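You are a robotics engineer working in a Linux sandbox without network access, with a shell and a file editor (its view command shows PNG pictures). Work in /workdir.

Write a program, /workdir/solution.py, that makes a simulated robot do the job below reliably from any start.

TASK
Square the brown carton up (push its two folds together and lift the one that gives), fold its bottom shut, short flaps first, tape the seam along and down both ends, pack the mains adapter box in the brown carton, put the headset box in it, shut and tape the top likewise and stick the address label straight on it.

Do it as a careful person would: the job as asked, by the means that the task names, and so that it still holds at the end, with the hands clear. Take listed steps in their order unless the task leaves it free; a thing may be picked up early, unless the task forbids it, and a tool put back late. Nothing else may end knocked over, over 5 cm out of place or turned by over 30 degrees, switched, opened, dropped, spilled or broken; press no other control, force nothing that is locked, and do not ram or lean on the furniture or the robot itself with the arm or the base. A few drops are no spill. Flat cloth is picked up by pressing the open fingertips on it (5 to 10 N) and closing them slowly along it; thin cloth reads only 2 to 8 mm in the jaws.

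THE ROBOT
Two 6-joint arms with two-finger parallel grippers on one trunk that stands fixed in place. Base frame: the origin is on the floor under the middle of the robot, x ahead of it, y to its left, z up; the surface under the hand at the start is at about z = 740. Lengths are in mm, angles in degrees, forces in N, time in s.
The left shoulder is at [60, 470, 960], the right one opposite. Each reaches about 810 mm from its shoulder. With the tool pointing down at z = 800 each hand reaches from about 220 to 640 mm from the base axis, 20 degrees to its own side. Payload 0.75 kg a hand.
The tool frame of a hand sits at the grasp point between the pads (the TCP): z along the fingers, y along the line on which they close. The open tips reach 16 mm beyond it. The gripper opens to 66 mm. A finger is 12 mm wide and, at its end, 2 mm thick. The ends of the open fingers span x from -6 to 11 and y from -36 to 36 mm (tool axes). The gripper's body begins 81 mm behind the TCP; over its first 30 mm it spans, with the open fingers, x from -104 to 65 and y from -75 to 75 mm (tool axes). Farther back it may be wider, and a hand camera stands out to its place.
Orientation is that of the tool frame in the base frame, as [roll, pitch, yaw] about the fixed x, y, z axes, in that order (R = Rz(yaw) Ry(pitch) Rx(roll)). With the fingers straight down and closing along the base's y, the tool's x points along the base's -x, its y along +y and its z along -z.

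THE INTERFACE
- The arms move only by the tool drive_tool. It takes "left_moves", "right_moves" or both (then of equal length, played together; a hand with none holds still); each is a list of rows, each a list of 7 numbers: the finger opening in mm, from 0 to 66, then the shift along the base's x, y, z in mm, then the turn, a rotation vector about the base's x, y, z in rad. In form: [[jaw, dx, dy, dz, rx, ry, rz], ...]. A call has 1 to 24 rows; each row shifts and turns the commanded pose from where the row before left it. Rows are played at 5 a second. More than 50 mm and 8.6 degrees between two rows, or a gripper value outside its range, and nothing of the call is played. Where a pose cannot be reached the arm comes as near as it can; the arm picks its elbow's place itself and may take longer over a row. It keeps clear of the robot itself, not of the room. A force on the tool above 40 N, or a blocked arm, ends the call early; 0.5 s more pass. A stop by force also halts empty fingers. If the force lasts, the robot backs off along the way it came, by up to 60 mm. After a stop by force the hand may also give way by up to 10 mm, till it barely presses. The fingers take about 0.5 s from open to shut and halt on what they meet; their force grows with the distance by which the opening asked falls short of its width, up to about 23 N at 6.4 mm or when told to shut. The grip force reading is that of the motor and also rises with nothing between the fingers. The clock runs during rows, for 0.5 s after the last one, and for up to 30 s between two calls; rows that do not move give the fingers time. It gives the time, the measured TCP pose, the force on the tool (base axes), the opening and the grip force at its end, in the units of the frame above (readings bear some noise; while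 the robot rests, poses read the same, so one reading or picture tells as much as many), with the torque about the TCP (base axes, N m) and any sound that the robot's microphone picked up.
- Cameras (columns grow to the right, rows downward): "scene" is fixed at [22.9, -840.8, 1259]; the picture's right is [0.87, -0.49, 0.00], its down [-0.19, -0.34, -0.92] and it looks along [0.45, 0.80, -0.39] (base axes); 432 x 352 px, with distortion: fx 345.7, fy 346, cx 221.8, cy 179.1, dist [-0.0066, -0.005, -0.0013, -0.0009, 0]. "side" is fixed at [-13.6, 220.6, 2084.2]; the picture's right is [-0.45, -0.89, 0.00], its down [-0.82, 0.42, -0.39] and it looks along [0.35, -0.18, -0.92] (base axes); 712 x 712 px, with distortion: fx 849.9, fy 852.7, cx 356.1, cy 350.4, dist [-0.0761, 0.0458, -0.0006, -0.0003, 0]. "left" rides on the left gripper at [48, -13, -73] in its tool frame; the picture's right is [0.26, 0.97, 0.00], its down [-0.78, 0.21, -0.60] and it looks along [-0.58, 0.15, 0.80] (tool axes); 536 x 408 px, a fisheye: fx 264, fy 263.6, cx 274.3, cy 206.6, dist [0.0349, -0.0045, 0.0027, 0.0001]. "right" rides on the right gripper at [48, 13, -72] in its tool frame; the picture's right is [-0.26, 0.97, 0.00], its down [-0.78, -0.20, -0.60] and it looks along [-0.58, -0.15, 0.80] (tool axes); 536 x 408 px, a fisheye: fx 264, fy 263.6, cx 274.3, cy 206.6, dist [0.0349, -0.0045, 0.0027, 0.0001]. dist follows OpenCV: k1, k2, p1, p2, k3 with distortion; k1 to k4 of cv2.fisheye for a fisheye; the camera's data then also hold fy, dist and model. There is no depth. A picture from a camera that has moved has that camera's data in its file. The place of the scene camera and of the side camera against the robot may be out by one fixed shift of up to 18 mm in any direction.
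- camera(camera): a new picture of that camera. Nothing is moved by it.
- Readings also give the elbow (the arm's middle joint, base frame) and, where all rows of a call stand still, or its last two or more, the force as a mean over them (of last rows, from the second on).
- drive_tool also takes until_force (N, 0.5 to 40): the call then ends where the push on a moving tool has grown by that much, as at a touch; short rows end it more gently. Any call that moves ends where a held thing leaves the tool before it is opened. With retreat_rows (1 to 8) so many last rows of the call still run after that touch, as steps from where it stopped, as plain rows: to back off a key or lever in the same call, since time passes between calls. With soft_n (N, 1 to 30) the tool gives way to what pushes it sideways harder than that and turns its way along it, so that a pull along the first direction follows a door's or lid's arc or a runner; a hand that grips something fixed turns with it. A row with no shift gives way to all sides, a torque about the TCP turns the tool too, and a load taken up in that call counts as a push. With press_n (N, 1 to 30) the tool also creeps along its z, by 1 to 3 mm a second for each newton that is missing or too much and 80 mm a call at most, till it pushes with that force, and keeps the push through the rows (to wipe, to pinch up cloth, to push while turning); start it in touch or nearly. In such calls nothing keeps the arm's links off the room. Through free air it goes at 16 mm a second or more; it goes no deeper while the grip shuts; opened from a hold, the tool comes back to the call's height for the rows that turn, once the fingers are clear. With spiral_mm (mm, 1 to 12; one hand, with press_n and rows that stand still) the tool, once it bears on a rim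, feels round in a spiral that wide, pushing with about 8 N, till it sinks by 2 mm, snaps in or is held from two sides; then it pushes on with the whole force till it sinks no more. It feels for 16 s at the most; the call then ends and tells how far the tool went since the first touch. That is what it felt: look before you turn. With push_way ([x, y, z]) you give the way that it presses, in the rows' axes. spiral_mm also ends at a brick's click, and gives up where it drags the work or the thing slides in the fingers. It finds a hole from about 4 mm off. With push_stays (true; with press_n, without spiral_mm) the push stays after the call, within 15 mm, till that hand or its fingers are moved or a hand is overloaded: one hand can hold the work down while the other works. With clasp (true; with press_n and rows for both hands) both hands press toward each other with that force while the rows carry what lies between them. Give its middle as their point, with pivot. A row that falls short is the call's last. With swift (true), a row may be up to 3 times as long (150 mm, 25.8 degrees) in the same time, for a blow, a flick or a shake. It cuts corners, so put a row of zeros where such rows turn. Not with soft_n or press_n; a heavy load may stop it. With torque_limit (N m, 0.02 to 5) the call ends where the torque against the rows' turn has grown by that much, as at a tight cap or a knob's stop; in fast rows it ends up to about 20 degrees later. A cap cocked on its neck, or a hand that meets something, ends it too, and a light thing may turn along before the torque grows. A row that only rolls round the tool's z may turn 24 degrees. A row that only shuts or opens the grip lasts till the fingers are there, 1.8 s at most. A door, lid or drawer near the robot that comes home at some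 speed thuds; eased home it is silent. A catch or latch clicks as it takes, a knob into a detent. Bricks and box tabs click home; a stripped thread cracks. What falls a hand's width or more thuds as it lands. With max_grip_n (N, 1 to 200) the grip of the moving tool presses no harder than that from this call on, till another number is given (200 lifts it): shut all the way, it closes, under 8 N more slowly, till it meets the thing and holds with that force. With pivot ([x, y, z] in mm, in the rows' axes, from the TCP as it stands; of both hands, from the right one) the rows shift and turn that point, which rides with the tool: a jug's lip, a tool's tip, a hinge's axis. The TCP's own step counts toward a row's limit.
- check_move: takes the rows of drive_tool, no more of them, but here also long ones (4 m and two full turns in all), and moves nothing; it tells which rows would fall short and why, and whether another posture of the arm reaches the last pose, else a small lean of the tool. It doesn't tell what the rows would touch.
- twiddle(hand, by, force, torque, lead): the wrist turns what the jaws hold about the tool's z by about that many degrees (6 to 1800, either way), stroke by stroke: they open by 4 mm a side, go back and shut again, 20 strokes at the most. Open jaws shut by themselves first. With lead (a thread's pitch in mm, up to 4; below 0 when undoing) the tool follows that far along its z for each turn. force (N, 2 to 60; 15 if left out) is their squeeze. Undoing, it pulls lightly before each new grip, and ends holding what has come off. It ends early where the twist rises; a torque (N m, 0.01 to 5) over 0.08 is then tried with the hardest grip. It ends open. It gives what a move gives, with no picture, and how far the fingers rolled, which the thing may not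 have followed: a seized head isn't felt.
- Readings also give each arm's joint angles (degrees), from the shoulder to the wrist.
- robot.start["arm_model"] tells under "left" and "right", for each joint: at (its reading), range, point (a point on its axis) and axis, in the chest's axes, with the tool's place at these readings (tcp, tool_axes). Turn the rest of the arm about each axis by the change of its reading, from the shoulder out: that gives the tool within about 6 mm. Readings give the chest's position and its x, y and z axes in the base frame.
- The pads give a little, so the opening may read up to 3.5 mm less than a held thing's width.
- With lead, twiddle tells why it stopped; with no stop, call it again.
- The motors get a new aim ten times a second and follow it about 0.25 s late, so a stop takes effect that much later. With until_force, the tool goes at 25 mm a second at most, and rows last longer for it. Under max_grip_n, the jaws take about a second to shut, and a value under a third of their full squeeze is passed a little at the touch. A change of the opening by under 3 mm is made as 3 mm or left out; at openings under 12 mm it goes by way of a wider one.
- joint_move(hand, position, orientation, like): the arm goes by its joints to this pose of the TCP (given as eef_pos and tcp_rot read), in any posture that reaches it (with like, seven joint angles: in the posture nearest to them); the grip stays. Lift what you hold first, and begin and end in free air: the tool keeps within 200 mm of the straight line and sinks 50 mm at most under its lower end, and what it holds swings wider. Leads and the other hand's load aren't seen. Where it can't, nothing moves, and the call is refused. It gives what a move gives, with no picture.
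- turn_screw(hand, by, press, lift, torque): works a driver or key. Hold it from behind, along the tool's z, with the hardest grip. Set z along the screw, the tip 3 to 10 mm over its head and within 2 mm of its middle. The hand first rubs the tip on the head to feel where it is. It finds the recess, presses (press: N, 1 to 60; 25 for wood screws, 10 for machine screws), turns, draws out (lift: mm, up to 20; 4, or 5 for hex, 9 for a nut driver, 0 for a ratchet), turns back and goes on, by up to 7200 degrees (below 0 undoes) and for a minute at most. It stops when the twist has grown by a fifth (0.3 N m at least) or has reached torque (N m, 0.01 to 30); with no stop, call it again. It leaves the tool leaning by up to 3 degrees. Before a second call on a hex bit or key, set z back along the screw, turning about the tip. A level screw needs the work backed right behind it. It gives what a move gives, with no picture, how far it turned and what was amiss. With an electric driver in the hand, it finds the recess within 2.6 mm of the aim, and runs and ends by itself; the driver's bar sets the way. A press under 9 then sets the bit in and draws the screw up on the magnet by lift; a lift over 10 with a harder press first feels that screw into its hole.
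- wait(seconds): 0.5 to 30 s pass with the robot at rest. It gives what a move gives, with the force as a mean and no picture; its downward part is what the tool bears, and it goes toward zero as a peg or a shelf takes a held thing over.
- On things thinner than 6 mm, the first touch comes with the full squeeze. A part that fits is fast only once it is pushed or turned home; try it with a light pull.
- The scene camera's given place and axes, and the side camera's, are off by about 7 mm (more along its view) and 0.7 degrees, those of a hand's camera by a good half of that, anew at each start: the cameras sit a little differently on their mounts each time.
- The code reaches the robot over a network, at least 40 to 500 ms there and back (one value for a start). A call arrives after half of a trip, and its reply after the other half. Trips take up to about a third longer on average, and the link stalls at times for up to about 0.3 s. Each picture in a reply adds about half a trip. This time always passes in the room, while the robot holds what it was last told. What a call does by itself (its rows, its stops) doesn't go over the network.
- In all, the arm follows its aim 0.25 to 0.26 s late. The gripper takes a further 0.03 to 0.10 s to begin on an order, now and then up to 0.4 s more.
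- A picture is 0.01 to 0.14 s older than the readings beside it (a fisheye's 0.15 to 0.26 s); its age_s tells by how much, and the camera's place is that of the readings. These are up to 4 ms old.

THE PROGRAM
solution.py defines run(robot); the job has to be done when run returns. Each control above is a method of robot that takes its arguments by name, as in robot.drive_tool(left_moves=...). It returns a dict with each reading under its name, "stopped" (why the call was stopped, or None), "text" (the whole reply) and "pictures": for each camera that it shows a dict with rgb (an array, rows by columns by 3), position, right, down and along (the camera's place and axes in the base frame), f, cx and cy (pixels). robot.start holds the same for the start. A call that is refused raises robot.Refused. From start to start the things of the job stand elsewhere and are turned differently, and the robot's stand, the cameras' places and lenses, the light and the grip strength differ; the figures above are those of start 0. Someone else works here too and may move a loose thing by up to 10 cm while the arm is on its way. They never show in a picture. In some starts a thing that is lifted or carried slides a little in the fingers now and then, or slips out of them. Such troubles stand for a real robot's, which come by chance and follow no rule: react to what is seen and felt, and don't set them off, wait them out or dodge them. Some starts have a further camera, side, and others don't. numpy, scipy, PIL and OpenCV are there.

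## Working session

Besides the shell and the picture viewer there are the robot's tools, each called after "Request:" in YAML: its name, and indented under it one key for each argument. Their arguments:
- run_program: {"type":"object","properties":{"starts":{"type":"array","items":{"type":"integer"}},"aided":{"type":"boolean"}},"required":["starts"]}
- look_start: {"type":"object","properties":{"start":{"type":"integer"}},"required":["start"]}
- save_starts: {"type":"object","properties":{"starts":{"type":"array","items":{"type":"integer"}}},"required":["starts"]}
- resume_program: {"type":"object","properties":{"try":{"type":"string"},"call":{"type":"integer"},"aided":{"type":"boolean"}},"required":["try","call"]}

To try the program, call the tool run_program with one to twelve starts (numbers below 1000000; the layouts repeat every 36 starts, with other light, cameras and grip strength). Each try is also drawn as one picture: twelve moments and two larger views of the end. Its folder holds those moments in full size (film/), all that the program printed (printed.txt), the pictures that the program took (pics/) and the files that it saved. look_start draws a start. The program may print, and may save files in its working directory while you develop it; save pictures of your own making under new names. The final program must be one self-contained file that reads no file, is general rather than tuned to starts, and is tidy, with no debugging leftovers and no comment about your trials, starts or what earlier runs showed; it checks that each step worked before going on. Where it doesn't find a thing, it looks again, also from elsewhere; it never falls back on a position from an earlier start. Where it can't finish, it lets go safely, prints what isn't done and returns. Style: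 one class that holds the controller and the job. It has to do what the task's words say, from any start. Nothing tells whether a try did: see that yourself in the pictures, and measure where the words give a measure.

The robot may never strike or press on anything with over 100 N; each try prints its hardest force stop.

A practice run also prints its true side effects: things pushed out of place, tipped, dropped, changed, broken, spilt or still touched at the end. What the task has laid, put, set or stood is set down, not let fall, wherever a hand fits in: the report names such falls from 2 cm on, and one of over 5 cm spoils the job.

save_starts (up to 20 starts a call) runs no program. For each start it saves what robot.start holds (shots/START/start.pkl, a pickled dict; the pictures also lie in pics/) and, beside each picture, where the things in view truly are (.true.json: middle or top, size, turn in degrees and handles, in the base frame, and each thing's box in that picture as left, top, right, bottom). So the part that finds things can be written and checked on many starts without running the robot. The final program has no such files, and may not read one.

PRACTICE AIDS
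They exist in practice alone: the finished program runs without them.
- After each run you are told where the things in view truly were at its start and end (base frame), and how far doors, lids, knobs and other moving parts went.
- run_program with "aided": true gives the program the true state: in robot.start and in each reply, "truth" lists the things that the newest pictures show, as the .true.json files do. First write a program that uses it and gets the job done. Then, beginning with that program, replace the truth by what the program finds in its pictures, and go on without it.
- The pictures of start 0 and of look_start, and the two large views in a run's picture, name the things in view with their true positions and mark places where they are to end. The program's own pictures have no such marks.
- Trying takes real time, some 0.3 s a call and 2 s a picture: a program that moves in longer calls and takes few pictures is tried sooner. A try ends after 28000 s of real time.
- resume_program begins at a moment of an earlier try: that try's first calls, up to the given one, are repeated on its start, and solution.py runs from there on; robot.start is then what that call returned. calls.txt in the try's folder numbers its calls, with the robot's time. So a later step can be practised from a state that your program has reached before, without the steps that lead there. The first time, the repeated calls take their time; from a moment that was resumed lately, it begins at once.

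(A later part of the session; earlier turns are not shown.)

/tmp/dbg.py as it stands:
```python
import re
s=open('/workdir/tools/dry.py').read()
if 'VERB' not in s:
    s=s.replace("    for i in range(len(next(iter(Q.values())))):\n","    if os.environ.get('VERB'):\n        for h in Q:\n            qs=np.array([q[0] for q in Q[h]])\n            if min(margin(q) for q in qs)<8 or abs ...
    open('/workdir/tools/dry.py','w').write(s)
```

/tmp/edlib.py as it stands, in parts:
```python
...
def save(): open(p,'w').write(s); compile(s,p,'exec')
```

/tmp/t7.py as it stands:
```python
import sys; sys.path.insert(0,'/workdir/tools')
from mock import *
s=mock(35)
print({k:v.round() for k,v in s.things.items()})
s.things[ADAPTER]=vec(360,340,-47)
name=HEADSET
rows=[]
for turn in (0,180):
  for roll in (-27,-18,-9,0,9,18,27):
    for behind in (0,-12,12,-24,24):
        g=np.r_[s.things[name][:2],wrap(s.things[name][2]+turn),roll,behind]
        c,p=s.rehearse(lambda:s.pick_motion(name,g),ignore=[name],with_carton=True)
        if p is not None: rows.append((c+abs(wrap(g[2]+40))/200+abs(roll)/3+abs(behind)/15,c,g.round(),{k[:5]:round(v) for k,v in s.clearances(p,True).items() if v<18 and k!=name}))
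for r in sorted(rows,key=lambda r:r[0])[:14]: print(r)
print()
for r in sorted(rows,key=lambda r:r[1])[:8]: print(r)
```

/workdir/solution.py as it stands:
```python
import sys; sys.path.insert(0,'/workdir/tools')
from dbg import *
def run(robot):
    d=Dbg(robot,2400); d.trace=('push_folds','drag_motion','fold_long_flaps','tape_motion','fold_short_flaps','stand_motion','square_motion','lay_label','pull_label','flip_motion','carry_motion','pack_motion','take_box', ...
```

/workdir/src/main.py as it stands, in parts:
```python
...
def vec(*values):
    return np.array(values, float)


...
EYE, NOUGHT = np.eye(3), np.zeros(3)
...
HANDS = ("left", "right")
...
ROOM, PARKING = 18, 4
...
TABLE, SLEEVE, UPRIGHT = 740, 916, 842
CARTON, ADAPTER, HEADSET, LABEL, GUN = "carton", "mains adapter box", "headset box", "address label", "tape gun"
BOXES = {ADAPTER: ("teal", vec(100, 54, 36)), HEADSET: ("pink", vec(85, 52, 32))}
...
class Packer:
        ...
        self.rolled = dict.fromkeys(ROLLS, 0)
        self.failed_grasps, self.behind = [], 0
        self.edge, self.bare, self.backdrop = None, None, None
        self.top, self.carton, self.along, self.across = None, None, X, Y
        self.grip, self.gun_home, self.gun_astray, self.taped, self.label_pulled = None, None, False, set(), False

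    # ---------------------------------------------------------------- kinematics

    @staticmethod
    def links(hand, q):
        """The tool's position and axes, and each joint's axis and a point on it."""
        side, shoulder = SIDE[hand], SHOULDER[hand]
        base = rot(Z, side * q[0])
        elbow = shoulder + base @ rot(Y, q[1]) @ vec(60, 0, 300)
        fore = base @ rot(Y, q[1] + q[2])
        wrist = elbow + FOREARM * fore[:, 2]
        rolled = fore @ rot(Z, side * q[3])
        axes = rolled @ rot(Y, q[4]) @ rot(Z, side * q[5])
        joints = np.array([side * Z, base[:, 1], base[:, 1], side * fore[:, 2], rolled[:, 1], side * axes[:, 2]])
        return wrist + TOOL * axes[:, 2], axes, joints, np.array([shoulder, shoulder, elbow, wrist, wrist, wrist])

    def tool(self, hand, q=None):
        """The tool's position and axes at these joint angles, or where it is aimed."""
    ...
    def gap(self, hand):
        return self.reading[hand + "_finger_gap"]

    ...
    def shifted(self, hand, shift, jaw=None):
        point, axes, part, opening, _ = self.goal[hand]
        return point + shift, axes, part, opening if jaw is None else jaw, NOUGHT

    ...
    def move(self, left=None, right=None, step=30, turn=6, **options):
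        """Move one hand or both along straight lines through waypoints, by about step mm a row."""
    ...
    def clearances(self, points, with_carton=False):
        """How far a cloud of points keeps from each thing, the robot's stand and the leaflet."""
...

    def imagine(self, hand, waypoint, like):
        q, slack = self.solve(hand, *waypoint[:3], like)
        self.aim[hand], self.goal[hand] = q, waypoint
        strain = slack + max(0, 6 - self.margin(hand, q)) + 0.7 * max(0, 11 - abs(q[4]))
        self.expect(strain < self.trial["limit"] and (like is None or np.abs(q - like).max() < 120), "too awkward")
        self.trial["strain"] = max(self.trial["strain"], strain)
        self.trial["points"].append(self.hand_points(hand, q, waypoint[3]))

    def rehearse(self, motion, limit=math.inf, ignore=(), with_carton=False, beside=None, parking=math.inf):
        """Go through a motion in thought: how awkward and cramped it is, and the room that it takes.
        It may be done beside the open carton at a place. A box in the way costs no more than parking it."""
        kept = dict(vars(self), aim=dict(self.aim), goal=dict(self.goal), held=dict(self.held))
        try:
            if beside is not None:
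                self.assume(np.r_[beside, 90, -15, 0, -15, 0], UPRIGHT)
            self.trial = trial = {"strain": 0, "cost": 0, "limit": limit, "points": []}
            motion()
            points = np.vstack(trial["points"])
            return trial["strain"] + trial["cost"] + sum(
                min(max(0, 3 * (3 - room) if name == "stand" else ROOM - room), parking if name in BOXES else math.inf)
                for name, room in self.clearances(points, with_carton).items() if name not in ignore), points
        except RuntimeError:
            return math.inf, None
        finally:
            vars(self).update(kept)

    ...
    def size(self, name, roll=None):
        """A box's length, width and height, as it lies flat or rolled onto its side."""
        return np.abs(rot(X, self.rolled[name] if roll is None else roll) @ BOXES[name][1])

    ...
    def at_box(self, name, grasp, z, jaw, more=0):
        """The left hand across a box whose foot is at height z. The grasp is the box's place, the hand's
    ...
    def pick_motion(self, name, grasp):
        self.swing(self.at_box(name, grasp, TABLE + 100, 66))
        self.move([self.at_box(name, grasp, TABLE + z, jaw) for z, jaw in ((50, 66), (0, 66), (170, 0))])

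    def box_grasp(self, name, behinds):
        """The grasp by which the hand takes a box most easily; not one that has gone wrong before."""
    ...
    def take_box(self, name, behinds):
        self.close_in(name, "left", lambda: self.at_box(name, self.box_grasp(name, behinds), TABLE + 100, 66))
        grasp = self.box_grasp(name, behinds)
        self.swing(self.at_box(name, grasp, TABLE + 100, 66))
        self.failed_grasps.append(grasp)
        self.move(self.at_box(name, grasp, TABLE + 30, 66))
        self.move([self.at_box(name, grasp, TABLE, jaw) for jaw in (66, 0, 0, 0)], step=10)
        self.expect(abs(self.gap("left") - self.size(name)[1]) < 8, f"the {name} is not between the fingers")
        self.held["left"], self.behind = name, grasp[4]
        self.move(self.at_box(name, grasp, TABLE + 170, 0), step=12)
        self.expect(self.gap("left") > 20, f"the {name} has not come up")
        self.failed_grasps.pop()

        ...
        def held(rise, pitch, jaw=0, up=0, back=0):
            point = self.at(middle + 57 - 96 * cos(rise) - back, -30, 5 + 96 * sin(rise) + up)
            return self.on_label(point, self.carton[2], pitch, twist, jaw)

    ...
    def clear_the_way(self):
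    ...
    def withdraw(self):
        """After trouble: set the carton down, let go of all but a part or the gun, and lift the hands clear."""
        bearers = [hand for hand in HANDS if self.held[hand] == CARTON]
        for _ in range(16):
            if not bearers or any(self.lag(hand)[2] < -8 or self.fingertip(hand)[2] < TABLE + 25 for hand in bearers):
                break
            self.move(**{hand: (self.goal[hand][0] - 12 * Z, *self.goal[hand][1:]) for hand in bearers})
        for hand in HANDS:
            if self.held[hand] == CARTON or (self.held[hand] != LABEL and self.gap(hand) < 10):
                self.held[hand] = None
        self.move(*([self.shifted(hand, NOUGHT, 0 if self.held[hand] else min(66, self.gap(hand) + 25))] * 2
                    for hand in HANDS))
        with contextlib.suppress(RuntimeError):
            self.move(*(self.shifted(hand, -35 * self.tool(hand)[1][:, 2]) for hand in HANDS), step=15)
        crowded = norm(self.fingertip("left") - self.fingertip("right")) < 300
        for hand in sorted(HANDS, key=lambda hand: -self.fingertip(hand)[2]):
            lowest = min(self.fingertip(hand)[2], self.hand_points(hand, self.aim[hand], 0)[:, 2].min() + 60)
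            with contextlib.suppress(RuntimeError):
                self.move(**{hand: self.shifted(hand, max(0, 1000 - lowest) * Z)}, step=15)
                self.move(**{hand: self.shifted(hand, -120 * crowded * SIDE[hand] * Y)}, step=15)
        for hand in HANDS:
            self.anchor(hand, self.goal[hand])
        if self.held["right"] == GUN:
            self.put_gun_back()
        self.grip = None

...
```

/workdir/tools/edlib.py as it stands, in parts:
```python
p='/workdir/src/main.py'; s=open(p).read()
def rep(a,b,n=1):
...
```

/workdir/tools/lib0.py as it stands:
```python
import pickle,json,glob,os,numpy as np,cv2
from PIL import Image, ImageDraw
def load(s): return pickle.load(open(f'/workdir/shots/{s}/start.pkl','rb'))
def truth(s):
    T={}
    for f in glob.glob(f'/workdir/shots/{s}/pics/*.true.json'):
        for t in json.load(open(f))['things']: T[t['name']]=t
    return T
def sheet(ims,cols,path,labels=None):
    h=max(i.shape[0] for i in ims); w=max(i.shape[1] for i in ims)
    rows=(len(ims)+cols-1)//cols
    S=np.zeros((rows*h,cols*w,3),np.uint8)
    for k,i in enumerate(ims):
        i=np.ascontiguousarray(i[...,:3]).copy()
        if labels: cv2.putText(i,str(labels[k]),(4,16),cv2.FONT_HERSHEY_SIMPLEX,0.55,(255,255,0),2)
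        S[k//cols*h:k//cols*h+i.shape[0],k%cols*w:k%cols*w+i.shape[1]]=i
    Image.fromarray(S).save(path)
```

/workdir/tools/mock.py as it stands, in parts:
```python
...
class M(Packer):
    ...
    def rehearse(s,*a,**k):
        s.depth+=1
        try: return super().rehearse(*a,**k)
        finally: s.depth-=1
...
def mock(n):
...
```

```bash
cd /workdir && python3 - <<'E'
s=open('src/main.py').read()
def rep(a,b):
    global s
    assert s.count(a)==1,(s.count(a),a)
    s=s.replace(a,b)
rep('''                min(max(0, 3 * (3 - room) if name == "stand" else ROOM - room), parking if name in BOXES else math.inf)
''','''                min(self.crowding(name, room), parking if name in BOXES else math.inf)
''')
rep('''    def imagine(self, hand, waypoint, like):
''','''    @staticmethod
    def crowding(name, room):
        """What it costs to pass a thing with so little room. The stand and the label's feeder do not give way."""
        return (name != "stand") * max(0, ROOM - room) + (name in ("stand", LABEL)) * 3 * max(0, 3 - room)

    def imagine(self, hand, waypoint, like):
''')
rep('''        self.move(self.at_box(name, grasp, TABLE + 30, 66))
''','''        self.move(self.at_box(name, grasp, TABLE + 30, 66), step=15)
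''')
rep('''        self.move(*([self.shifted(hand, NOUGHT, 0 if self.held[hand] else min(66, self.gap(hand) + 25))] * 2
                    for hand in HANDS))
        with contextlib.suppress(RuntimeError):
''','''        with contextlib.suppress(RuntimeError):
            self.move(*([self.shifted(hand, NOUGHT, 0 if self.held[hand] else min(66, self.gap(hand) + 25))] * 2
                        for hand in HANDS))
        with contextlib.suppress(RuntimeError):
''')
open('src/main.py','w').write(s)
E
awk 'length>120' src/main.py; head -12 tools/rep.py; timeout 100 python3 /tmp/t7.py | head -6
```

```text
"""offline replay helpers"""
import sys; sys.path.insert(0,'/workdir/tools')
from dbg import *
from lib0 import sheet
def opened(run,upto=None,state=True):
    d=glob.glob('/workdir/runs/%s'%run)[0]; n=int(d.split('start')[-1])%36
    st=pickle.load(open(d+'/start.pkl' if os.path.exists(d+'/start.pkl') else '/workdir/shots/%d/start.pkl'%n,'rb'))
    class R: start=st; Refused=RuntimeError
    s=Packer(R()); s.dir=d; return s
def record(s,i): return pickle.load(open(s.dir+'/v%03d.pkl'%i,'rb'))
def view(s,i,state=False):
    r=record(s,i)
{'mains adapter box': array([240., 166., 102.]), 'headset box': array([332., 241., -96.]), 'address label': array([426., 221.,   9.]), 'tape gun': array([ 416., -414.,   10.])}
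(np.float64(22.92410473776058), np.float64(12.044104737760577), array([332., 241., -96.,  27., -24.]), {'addre': 6})
(np.float64(22.947954098065324), np.float64(14.727954098065325), array([332., 241.,  84., -18.,  24.]), {'addre': 3})
(np.float64(23.862368753780125), np.float64(15.982368753780122), array([332., 241., -96.,  18., -24.]), {'addre': 3})
(np.float64(25.679733711492805), np.float64(15.599733711492803), array([332., 241., -96.,  27., -12.]), {'addre': 3})
(np.float64(27.51996772630398), np.float64(16.63996772630398), array([332., 241., -96.,  27.,  24.]), {'mains': 15, 'addre': 5})
```

```bash
cd /workdir && cat > /tmp/t8.py <<'E'
import sys; sys.path.insert(0,'/workdir/tools')
from mock import *
old=sys.argv[1]=='old'
if old: M.crowding=staticmethod(lambda name,room: max(0,3*(3-room) if name=='stand' else ROOM-room))
for n in range(36):
    s=mock(n)
    try: s.clear_the_way()
    except RuntimeError as e: s.out.append('FAIL '+str(e)[:20])
    print(n,' '.join(s.out).replace("'",''),flush=True)
E
export OMP_NUM_THREADS=1 OPENBLAS_NUM_THREADS=1; (timeout 560 python3 /tmp/t8.py old > /tmp/old.txt 2>&1 &) ; timeout 560 python3 /tmp/t8.py new > /tmp/new.txt 2>&1; sleep 3; wc -l /tmp/old.txt /tmp/new.txt; diff /tmp/old.txt /tmp/new.txt | cut -c1-260
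```

```text
  36 /tmp/old.txt
  36 /tmp/new.txt
  72 total
```

```bash
cd /workdir && tail -1 /tmp/new.txt; cat > /tmp/t7.py <<'E'
import sys; sys.path.insert(0,'/workdir/tools')
from mock import *
for old in (1,0):
    s=mock(35)
    if old: s.crowding=lambda name,room: max(0,3*(3-room) if name=='stand' else ROOM-room)
    s.things[ADAPTER]=vec(360,340,-47); s.things[LABEL]=vec(425.1,211.8,8.7); s.things[HEADSET]=vec(332.5,234,83.1)
    for i in range(3):
        g=s.box_grasp(HEADSET,(0,-12,12,-24,24)); s.failed_grasps.append(g)
        c,p=s.rehearse(lambda:s.pick_motion(HEADSET,g),ignore=[HEADSET],with_carton=True)
        print(old,g.round(),round(c,1),{k[:5]:round(v,1) for k,v in s.clearances(p,True).items() if v<18 and k!=HEADSET})
E
timeout 100 python3 /tmp/t7.py; python3 - <<'E'
from PIL import Image
a=[Image.open('/workdir/runs/103_start287/'+f) for f in('s044_fail_scene.jpg','s045_fail_side.jpg')]
print([i.size for i in a])
o=Image.new('RGB',(a[0].size[0]*2+a[1].size[0],max(a[0].size[1]*2,a[1].size[1]))); o.paste(a[0].resize((a[0].size[0]*2,a[0].size[1]*2)),(0,0)); o.paste(a[1],(a[0].size[0]*2,0)); o.save('/tmp/f.png')
E
```

```text
35 bo340,-95,-48 pa340,-70,-82 !16{addr: 13} op0,0,-30,0 !5{tape: 14} to370,-95,-48 st355,-30 P340,360,-47 TAKEmP240,166,102,0,0 P280,280,-47 TAKEhP332,241,84,-18,24 !15{addr: 3}
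1 [332. 234. -97.   9.   0.] 20.9 {'addre': np.float64(-2.9)}
1 [332. 234.  83. -18.  24.] 16.1 {'addre': np.float64(1.9)}
1 [332. 234. -97.  18. -24.] 16.6 {'addre': np.float64(1.4)}
0 [332. 234.  83. -18.  24.] 19.4 {'addre': np.float64(1.9)}
0 [332. 234. -97.  18. -24.] 21.5 {'addre': np.float64(1.4)}
0 [332. 234.  83. -18.  24.] 19.4 {'addre': np.float64(1.9)}
[(432, 352), (712, 712)]
```

View /tmp/f.png

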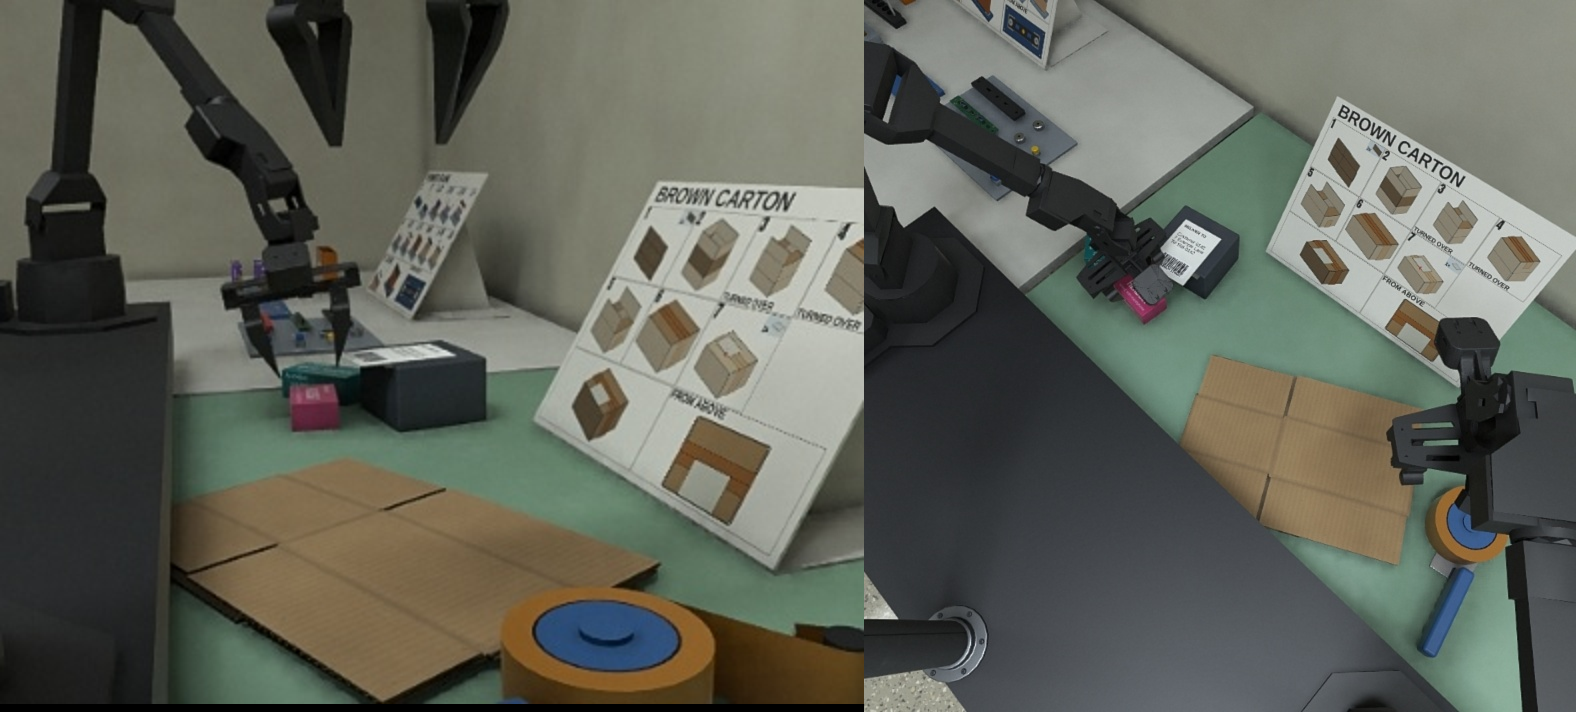

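```bash
cd /workdir && cp src/main.py solution.py && cp src/main.py src/main_104.py && python3 -m py_compile solution.py && (python3 -m pyflakes solution.py 2>/dev/null || true) && grep -n "open(\|import " solution.py | head -20
```

```text
7:import contextlib
8:import itertools
9:import math
11:import cv2
12:import numpy as np
13:from scipy.spatial import KDTree
14:from scipy.spatial.transform import Rotation
```

Request:
run_program:
  starts: [228,229,230,232,233,234,237,240,242,243,244,245]

```text
start 228: the program ran to its end; ended at 905 s after 402 calls; force stops 0; side effects: none; picture: runs/104_start228/film.png
truly, at the start (base frame, mm): brown carton middle [469.0, -239.0, 742.0], turned -99.0 degrees; mains adapter box middle [393.0, 15.0, 758.0], turned 46.0 degrees; brown carton inside top [425.0, -232.0, 818.0], turned -99.0 degrees; headset box middle [401.0, 141.0, 756.0], turned 1.0 degrees; address label middle [528.0, 111.0, 815.0], turned -96.0 degrees; brown carton back bottom flap middle [359.0, -373.0, 751.0], turned to 0.0 degrees (shut 90.0, open 0.0); brown carton front bottom flap middle [382.0, -225.0, 742.0], turned to 0.0 degrees (shut 90.0, open 0.0); brown carton left bottom flap middle [391.0, -191.0, 748.0], turned to 0.0 degrees (shut 90.0, open 0.0); brown carton back wall middle [447.0, -387.0, 751.0], turned to 178.0 degrees (shut 90.0, open 0.0); brown carton left wall middle [475.0, -204.0, 748.0], turned to 2.0 degrees (shut 90.0, open 0.0); brown carton back top flap middle [534.0, -400.0, 751.0], turned to 0.0 degrees (shut 90.0, open 0.0); brown carton front top flap middle [557.0, -252.0, 742.0], turned to 0.0 degrees (shut 90.0, open 0.0); brown carton left top flap middle [559.0, -217.0, 748.0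], turned to 0.0 degrees (shut 90.0, open 0.0); leaflet middle [761.0, -268.0, 873.0], turned -101.0 degrees; label feeder middle [554.0, 108.0, 777.0], turned -96.0 degrees; blue tape gun middle [457.0, -643.0, 769.0], turned -6.0 degrees
truly, at the end (base frame, mm): brown carton middle [432.0, -36.0, 792.0], turned -43.0 degrees; mains adapter box middle [413.0, -122.0, 765.0], turned 137.0 degrees; brown carton inside top [380.0, -93.0, 748.0], turned -43.0 degrees; headset box middle [335.0, -47.0, 763.0], turned -43.0 degrees; address label middle [363.0, -112.0, 845.0], turned -133.0 degrees; brown carton back top flap middle [353.0, -120.0, 843.0], turned to 90.2 degrees (shut 90.0, open 0.0); brown carton right top flap middle [434.0, -142.0, 839.0], turned to 89.9 degrees (shut 90.0, open 0.0); brown carton back wall middle [327.0, -148.0, 792.0], turned to 89.7 degrees (shut 90.0, open 0.0); brown carton right wall middle [462.0, -168.0, 792.0], turned to 90.3 degrees (shut 90.0, open 0.0); brown carton front top flap middle [406.0, -64.0, 843.0], turned to 90.2 degrees (shut 90.0, open 0.0); brown carton left top flap middle [325.0, -42.0, 839.0], turned to 89.9 degrees (shut 90.0, open 0.0); brown carton back bottom flap middle [353.0, -120.0, 742.0], turned to 90.0 degrees (shut 90.0, open 0.0); brown carton left wall middle [298.0, -16.0, 792.0], turned to 90.3 degrees (shut 90.0, open 0.0); brown carton left bottom flap middle [325.0, -42.0, 745.0], turned to 89.7 degrees (shut 90.0, open 0.0); brown carton front bottom flap middle [406.0, -64.0, 742.0], turned to 90.0 degrees (shut 90.0, open 0.0); label feeder middle [554.0, 108.0, 777.0], turned -96.0 degrees
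truly, parts that move: brown carton back bottom flap turns from 90 (shut) to 0 (open) degrees: 0 at the start, -0.1 to 90.3 on the way, 90 at the end; brown carton front bottom flap turns from 90 (shut) to 0 (open) degrees: 0 at the start, -7.6 to 90.3 on the way, 90 at the end; brown carton left bottom flap turns from 90 (shut) to 0 (open) degrees: 0 at the start, -0.2 to 104.7 on the way, 89.7 at the end; brown carton back wall turns from 90 (shut) to 0 (open) degrees: 178 at the start, 45 to 178 on the way, 89.7 at the end; brown carton left wall turns from 90 (shut) to 0 (open) degrees: 2 at the start, 2 to 135 on the way, 90.3 at the end; brown carton back top flap turns from 90 (shut) to 0 (open) degrees: 0 at the start, -18.3 to 90.3 on the way, 90.2 at the end; brown carton front top flap turns from 90 (shut) to 0 (open) degrees: 0 at the start, -9.9 to 90.3 on the way, 90.2 at the end; brown carton left top flap turns from 90 (shut) to 0 (open) degrees: 0 at the start, -0.1 to 107.7 on the way, 89.9 at the end
The job is done.

start 229: the program ran to its end; ended at 956 s after 411 calls; force stops 0; side effects: none; picture: runs/104_start229/film.png
truly, at the start (base frame, mm): brown carton middle [355.0, -171.0, 742.0], turned -92.0 degrees; mains adapter box middle [336.0, 41.0, 758.0], turned -72.0 degrees; brown carton inside top [310.0, -170.0, 818.0], turned -92.0 degrees; headset box middle [371.0, 210.0, 756.0], turned -148.0 degrees; address label middle [516.0, 183.0, 815.0], turned -112.0 degrees; label feeder middle [540.0, 173.0, 777.0], turned -112.0 degrees; brown carton left bottom flap middle [271.0, -134.0, 748.0], turned to 0.0 degrees (shut 90.0, open 0.0); brown carton front bottom flap middle [266.0, -169.0, 742.0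], turned to 0.0 degrees (shut 90.0, open 0.0); brown carton left wall middle [356.0, -136.0, 748.0], turned to 2.0 degrees (shut 90.0, open 0.0); brown carton left top flap middle [441.0, -139.0, 748.0], turned to 0.0 degrees (shut 90.0, open 0.0); brown carton back bottom flap middle [261.0, -318.0, 751.0], turned to 0.0 degrees (shut 90.0, open 0.0); brown carton front top flap middle [444.0, -174.0, 742.0], turned to 0.0 degrees (shut 90.0, open 0.0); brown carton back wall middle [350.0, -321.0, 751.0], turned to 178.0 degrees (shut 90.0, open 0.0); brown carton back top flap middle [439.0, -324.0, 751.0], turned to 0.0 degrees (shut 90.0, open 0.0)
truly, at the end (base frame, mm): brown carton middle [418.0, -37.0, 792.0], turned -44.0 degrees; mains adapter box middle [398.0, -124.0, 765.0], turned -46.0 degrees; headset box middle [319.0, -43.0, 763.0], turned 131.0 degrees; address label middle [343.0, -112.0, 845.0], turned -135.0 degrees; brown carton back top flap middle [334.0, -116.0, 843.0], turned to 90.2 degrees (shut 90.0, open 0.0); brown carton right top flap middle [416.0, -141.0, 839.0], turned to 89.9 degrees (shut 90.0, open 0.0); brown carton back wall middle [307.0, -143.0, 792.0], turned to 88.3 degrees (shut 90.0, open 0.0); brown carton right wall middle [442.0, -168.0, 792.0], turned to 91.7 degrees (shut 90.0, open 0.0); brown carton front top flap middle [391.0, -64.0, 843.0], turned to 90.2 degrees (shut 90.0, open 0.0); brown carton left top flap middle [309.0, -39.0, 839.0], turned to 89.9 degrees (shut 90.0, open 0.0); brown carton back bottom flap middle [334.0, -116.0, 742.0], turned to 90.0 degrees (shut 90.0, open 0.0); label feeder middle [540.0, 173.0, 777.0], turned -112.0 degrees; brown carton left wall middle [283.0, -12.0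, 792.0], turned to 91.7 degrees (shut 90.0, open 0.0); brown carton front bottom flap middle [391.0, -64.0, 742.0], turned to 90.0 degrees (shut 90.0, open 0.0); brown carton left bottom flap middle [309.0, -39.0, 745.0], turned to 89.7 degrees (shut 90.0, open 0.0)
truly, parts that move: brown carton left bottom flap turns from 90 (shut) to 0 (open) degrees: 0 at the start, -0.6 to 99.4 on the way, 89.7 at the end; brown carton front bottom flap turns from 90 (shut) to 0 (open) degrees: 0 at the start, -13.6 to 90.3 on the way, 90 at the end; brown carton left wall turns from 90 (shut) to 0 (open) degrees: 2 at the start, 2 to 135 on the way, 91.7 at the end; brown carton left top flap turns from 90 (shut) to 0 (open) degrees: 0 at the start, 0 to 100.9 on the way, 89.9 at the end; brown carton back bottom flap turns from 90 (shut) to 0 (open) degrees: 0 at the start, -0.4 to 90.3 on the way, 90 at the end; brown carton front top flap turns from 90 (shut) to 0 (open) degrees: 0 at the start, -9.8 to 90.3 on the way, 90.2 at the end; brown carton back wall turns from 90 (shut) to 0 (open) degrees: 178 at the start, 45 to 178 on the way, 88.3 at the end; brown carton back top flap turns from 90 (shut) to 0 (open) degrees: 0 at the start, -25.9 to 90.3 on the way, 90.2 at the end
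The job is done.

start 230: the program ran to its end; ended at 905 s after 439 calls; force stops 0; side effects: none; picture: runs/104_start230/film.png
truly, at the start (base frame, mm): brown carton middle [335.0, -227.0, 742.0], turned -102.0 degrees; mains adapter box middle [387.0, 124.0, 758.0], turned -84.0 degrees; brown carton inside top [292.0, -218.0, 818.0], turned -102.0 degrees; headset box middle [270.0, 43.0, 756.0], turned 168.0 degrees; address label middle [494.0, -21.0, 815.0], turned -104.0 degrees; label feeder middle [519.0, -28.0, 777.0], turned -104.0 degrees; brown carton back top flap middle [391.0, -392.0, 751.0], turned to 0.0 degrees (shut 90.0, open 0.0); brown carton front top flap middle [422.0, -246.0, 742.0], turned to 0.0 degrees (shut 90.0, open 0.0); brown carton left top flap middle [426.0, -211.0, 748.0], turned to 0.0 degrees (shut 90.0, open 0.0); brown carton back wall middle [304.0, -374.0, 751.0], turned to 178.0 degrees (shut 90.0, open 0.0); brown carton left wall middle [343.0, -193.0, 748.0], turned to 2.0 degrees (shut 90.0, open 0.0); brown carton left bottom flap middle [260.0, -176.0, 748.0], turned to 0.0 degrees (shut 90.0, open 0.0); brown carton back bottom flap middle [218.0, -356.0, 751.0], turned to 0.0 degrees (shut 90.0, open 0.0); leaflet middle [740.0, -379.0, 873.0], turned -98.0 degrees; brown carton front bottom flap middle [249.0, -209.0, 742.0], turned to 0.0 degrees (shut 90.0, open 0.0); blue tape gun middle [393.0, -618.0, 769.0], turned -15.0 degrees
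truly, at the end (base frame, mm): brown carton middle [449.0, -155.0, 792.0], turned -57.0 degrees; mains adapter box middle [408.0, -233.0, 765.0], turned -59.0 degrees; brown carton inside top [384.0, -196.0, 748.0], turned -57.0 degrees; headset box middle [345.0, -141.0, 763.0], turned 124.0 degrees; address label middle [369.0, -217.0, 845.0], turned -148.0 degrees; brown carton back top flap middle [349.0, -213.0, 843.0], turned to 90.2 degrees (shut 90.0, open 0.0); brown carton right top flap middle [424.0, -256.0, 839.0], turned to 89.9 degrees (shut 90.0, open 0.0); brown carton front top flap middle [417.0, -176.0, 843.0], turned to 90.2 degrees (shut 90.0, open 0.0); brown carton back wall middle [317.0, -234.0, 792.0], turned to 88.3 degrees (shut 90.0, open 0.0); brown carton left top flap middle [342.0, -133.0, 839.0], turned to 89.9 degrees (shut 90.0, open 0.0); brown carton right wall middle [443.0, -289.0, 792.0], turned to 91.7 degrees (shut 90.0, open 0.0); brown carton back bottom flap middle [349.0, -213.0, 742.0], turned to 90.0 degrees (shut 90.0, open 0.0); brown carton left wall middle [323.0, -100.0, 792.0], turned to 91.7 degrees (shut 90.0, open 0.0); brown carton left bottom flap middle [342.0, -133.0, 745.0], turned to 89.7 degrees (shut 90.0, open 0.0); brown carton front bottom flap middle [417.0, -176.0, 742.0], turned to 90.0 degrees (shut 90.0, open 0.0); label feeder middle [519.0, -28.0, 777.0], turned -104.0 degrees
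truly, parts that move: brown carton back top flap turns from 90 (shut) to 0 (open) degrees: 0 at the start, -22.4 to 90.3 on the way, 90.2 at the end; brown carton front top flap turns from 90 (shut) to 0 (open) degrees: 0 at the start, -10.7 to 90.3 on the way, 90.2 at the end; brown carton left top flap turns from 90 (shut) to 0 (open) degrees: 0 at the start, -0.1 to 108.8 on the way, 89.9 at the end; brown carton back wall turns from 90 (shut) to 0 (open) degrees: 178 at the start, 45 to 178 on the way, 88.3 at the end; brown carton left wall turns from 90 (shut) to 0 (open) degrees: 2 at the start, 2 to 135 on the way, 91.7 at the end; brown carton left bottom flap turns from 90 (shut) to 0 (open) degrees: 0 at the start, -0.8 to 105.1 on the way, 89.7 at the end; brown carton back bottom flap turns from 90 (shut) to 0 (open) degrees: 0 at the start, 0 to 90.3 on the way, 90 at the end; brown carton front bottom flap turns from 90 (shut) to 0 (open) degrees: 0 at the start, -8.8 to 90.3 on the way, 90 at the end
The job is done.

start 232: the program ran to its end; ended at 768 s after 392 calls; force stops 0; side effects: none; picture: runs/104_start232/film.png
truly, at the start (base frame, mm): brown carton middle [309.0, 21.0, 742.0], turned -74.0 degrees; mains adapter box middle [241.0, 276.0, 758.0], turned 84.0 degrees; brown carton inside top [266.0, 8.0, 818.0], turned -74.0 degrees; headset box middle [364.0, 251.0, 756.0], turned 112.0 degrees; address label middle [543.0, 175.0, 815.0], turned -74.0 degrees; brown carton left wall middle [299.0, 54.0, 748.0], turned to 2.0 degrees (shut 90.0, open 0.0); brown carton front top flap middle [394.0, 45.0, 742.0], turned to 0.0 degrees (shut 90.0, open 0.0); brown carton left top flap middle [381.0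, 78.0, 748.0], turned to 0.0 degrees (shut 90.0, open 0.0); brown carton back wall middle [350.0, -123.0, 751.0], turned to 178.0 degrees (shut 90.0, open 0.0); brown carton back top flap middle [436.0, -99.0, 751.0], turned to 0.0 degrees (shut 90.0, open 0.0); brown carton front bottom flap middle [224.0, -4.0, 742.0], turned to 0.0 degrees (shut 90.0, open 0.0); brown carton left bottom flap middle [218.0, 31.0, 748.0], turned to 0.0 degrees (shut 90.0, open 0.0); brown carton back bottom flap middle [265.0, -148.0, 751.0], turned to 0.0 degrees (shut 90.0, open 0.0); brown carton right top flap middle [441.0, -134.0, 744.0], turned to -0.0 degrees (shut 90.0, open 0.0); label feeder middle [568.0, 183.0, 777.0], turned -74.0 degrees; blue tape gun middle [453.0, -348.0, 769.0], turned 14.0 degrees
truly, at the end (base frame, mm): brown carton middle [423.0, -37.0, 792.0], turned -39.0 degrees; mains adapter box middle [406.0, -125.0, 765.0], turned 140.0 degrees; brown carton inside top [374.0, -97.0, 748.0], turned -39.0 degrees; headset box middle [322.0, -59.0, 763.0], turned 141.0 degrees; address label middle [356.0, -119.0, 845.0], turned -129.0 degrees; brown carton back top flap middle [346.0, -124.0, 843.0], turned to 90.2 degrees (shut 90.0, open 0.0); brown carton right top flap middle [430.0, -141.0, 839.0], turned to 89.9 degrees (shut 90.0, open 0.0); brown carton back wall middle [322.0, -153.0, 792.0], turned to 88.0 degrees (shut 90.0, open 0.0); brown carton front top flap middle [399.0, -67.0, 843.0], turned to 90.2 degrees (shut 90.0, open 0.0); brown carton left top flap middle [314.0, -50.0, 839.0], turned to 89.9 degrees (shut 90.0, open 0.0); brown carton right wall middle [459.0, -166.0, 792.0], turned to 92.0 degrees (shut 90.0, open 0.0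); blue tape gun middle [451.0, -359.0, 769.0], turned 3.0 degrees; brown carton back bottom flap middle [346.0, -124.0, 742.0], turned to 90.0 degrees (shut 90.0, open 0.0); brown carton left wall middle [285.0, -25.0, 792.0], turned to 92.0 degrees (shut 90.0, open 0.0); brown carton left bottom flap middle [314.0, -50.0, 745.0], turned to 89.7 degrees (shut 90.0, open 0.0); brown carton front bottom flap middle [399.0, -67.0, 742.0], turned to 90.0 degrees (shut 90.0, open 0.0)
truly, parts that move: brown carton left wall turns from 90 (shut) to 0 (open) degrees: 2 at the start, 2 to 135 on the way, 92 at the end; brown carton front top flap turns from 90 (shut) to 0 (open) degrees: 0 at the start, -10.5 to 90.3 on the way, 90.2 at the end; brown carton left top flap turns from 90 (shut) to 0 (open) degrees: 0 at the start, 0 to 109.3 on the way, 89.9 at the end; brown carton back wall turns from 90 (shut) to 0 (open) degrees: 178 at the start, 45 to 178 on the way, 88 at the end; brown carton back top flap turns from 90 (shut) to 0 (open) degrees: 0 at the start, -20.1 to 90.3 on the way, 90.2 at the end; brown carton front bottom flap turns from 90 (shut) to 0 (open) degrees: 0 at the start, -9.1 to 90.3 on the way, 90 at the end; brown carton left bottom flap turns from 90 (shut) to 0 (open) degrees: 0 at the start, 0 to 100.3 on the way, 89.7 at the end; brown carton back bottom flap turns from 90 (shut) to 0 (open) degrees: 0 at the start, -0.2 to 90.3 on the way, 90 at the end
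The job is done.

start 233: the program ran to its end; ended at 844 s after 403 calls; force stops 0; side effects: none; picture: runs/104_start233/film.png
truly, at the start (base frame, mm): brown carton middle [366.0, 0.0, 742.0], turned -90.0 degrees; mains adapter box middle [370.0, 208.0, 758.0], turned -178.0 degrees; brown carton inside top [321.0, 0.0, 818.0], turned -90.0 degrees; headset box middle [370.0, 327.0, 756.0], turned 116.0 degrees; address label middle [481.0, 255.0, 815.0], turned -90.0 degrees; brown carton front bottom flap middle [277.0, 0.0, 742.0], turned to 0.0 degrees (shut 90.0, open 0.0); brown carton left bottom flap middle [281.0, 35.0, 748.0], turned to 0.0 degrees (shut 90.0, open 0.0); brown carton back bottom flap middle [277.0, -150.0, 751.0], turned to 0.0 degrees (shut 90.0, open 0.0); brown carton left wall middle [366.0, 35.0, 748.0], turned to 2.0 degrees (shut 90.0, open 0.0); label feeder middle [507.0, 255.0, 777.0], turned -90.0 degrees; brown carton back wall middle [366.0, -150.0, 751.0], turned to 178.0 degrees (shut 90.0, open 0.0); brown carton right bottom flap middle [281.0, -185.0, 744.0], turned to -0.0 degrees (shut 90.0, open 0.0); brown carton right wall middle [366.0, -185.0, 744.0], turned to 2.0 degrees (shut 90.0, open 0.0); brown carton front top flap middle [455.0, 0.0, 742.0], turned to 0.0 degrees (shut 90.0, open 0.0); brown carton left top flap middle [451.0, 35.0, 748.0], turned to 0.0 degrees (shut 90.0, open 0.0); brown carton back top flap middle [455.0, -150.0, 751.0], turned to 0.0 degrees (shut 90.0, open 0.0)
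truly, at the end (base frame, mm): brown carton middle [425.0, -35.0, 792.0], turned -41.0 degrees; mains adapter box middle [406.0, -120.0, 765.0], turned 140.0 degrees; brown carton inside top [374.0, -93.0, 748.0], turned -41.0 degrees; headset box middle [325.0, -53.0, 763.0], turned -39.0 degrees; address label middle [356.0, -115.0, 845.0], turned -131.0 degrees; brown carton back top flap middle [345.0, -118.0, 843.0], turned to 90.2 degrees (shut 90.0, open 0.0); brown carton right top flap middle [429.0, -139.0, 839.0], turned to 89.9 degrees (shut 90.0, open 0.0); brown carton back wall middle [320.0, -147.0, 792.0], turned to 88.0 degrees (shut 90.0, open 0.0); brown carton front top flap middle [400.0, -64.0, 843.0], turned to 90.2 degrees (shut 90.0, open 0.0); blue tape gun middle [397.0, -411.0, 769.0], turned 17.0 degrees; brown carton right wall middle [456.0, -165.0, 792.0], turned to 92.0 degrees (shut 90.0, open 0.0); brown carton left top flap middle [316.0, -44.0, 839.0], turned to 89.9 degrees (shut 90.0, open 0.0); label feeder middle [507.0, 255.0, 777.0], turned -90.0 degrees; brown carton back bottom flap middle [345.0, -118.0, 742.0], turned to 90.0 degrees (shut 90.0, open 0.0); brown carton right bottom flap middle [429.0, -139.0, 745.0], turned to 89.7 degrees (shut 90.0, open 0.0); brown carton left wall middle [288.0, -17.0, 792.0], turned to 92.0 degrees (shut 90.0, open 0.0)
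truly, parts that move: brown carton front bottom flap turns from 90 (shut) to 0 (open) degrees: 0 at the start, -9.8 to 90.3 on the way, 90 at the end; brown carton left bottom flap turns from 90 (shut) to 0 (open) degrees: 0 at the start, -0.1 to 104.5 on the way, 89.7 at the end; brown carton back bottom flap turns from 90 (shut) to 0 (open) degrees: 0 at the start, 0 to 90.3 on the way, 90 at the end; brown carton left wall turns from 90 (shut) to 0 (open) degrees: 2 at the start, 2 to 129 on the way, 92 at the end; brown carton back wall turns from 90 (shut) to 0 (open) degrees: 178 at the start, 51 to 178 on the way, 88 at the end; brown carton right bottom flap turns from 90 (shut) to 0 (open) degrees: -0 at the start, -0 to 105.6 on the way, 89.7 at the end; brown carton right wall turns from 90 (shut) to 0 (open) degrees: 2 at the start, 2 to 129 on the way, 92 at the end; brown carton front top flap turns from 90 (shut) to 0 (open) degrees: 0 at the start, -10.3 to 90.3 on the way, 90.2 at the end
The job is done.

start 234: the program ran to its end; ended at 813 s after 411 calls; force stops 0; side effects: none; picture: runs/104_start234/film.png
truly, at the start (base frame, mm): brown carton middle [424.0, -53.0, 742.0], turned -64.0 degrees; mains adapter box middle [366.0, 177.0, 758.0], turned -180.0 degrees; brown carton inside top [383.0, -72.0, 818.0], turned -64.0 degrees; headset box middle [507.0, 167.0, 756.0], turned 37.0 degrees; address label middle [628.0, 218.0, 815.0], turned -101.0 degrees; brown carton left bottom flap middle [332.0, -59.0, 748.0], turned to 0.0 degrees (shut 90.0, open 0.0); brown carton front bottom flap middle [344.0, -92.0, 742.0], turned to 0.0 degrees (shut 90.0, open 0.0); brown carton left wall middle [408.0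, -21.0, 748.0], turned to 2.0 degrees (shut 90.0, open 0.0); brown carton back bottom flap middle [409.0, -227.0, 751.0], turned to 0.0 degrees (shut 90.0, open 0.0); brown carton back wall middle [489.0, -188.0, 751.0], turned to 178.0 degrees (shut 90.0, open 0.0); brown carton left top flap middle [485.0, 16.0, 748.0], turned to 0.0 degrees (shut 90.0, open 0.0); brown carton right bottom flap middle [428.0, -257.0, 744.0], turned to -0.0 degrees (shut 90.0, open 0.0); brown carton front top flap middle [503.0, -14.0, 742.0], turned to 0.0 degrees (shut 90.0, open 0.0); brown carton right wall middle [505.0, -220.0, 744.0], turned to 2.0 degrees (shut 90.0, open 0.0); brown carton back top flap middle [569.0, -149.0, 751.0], turned to 0.0 degrees (shut 90.0, open 0.0); brown carton right top flap middle [581.0, -182.0, 744.0], turned to -0.0 degrees (shut 90.0, open 0.0)
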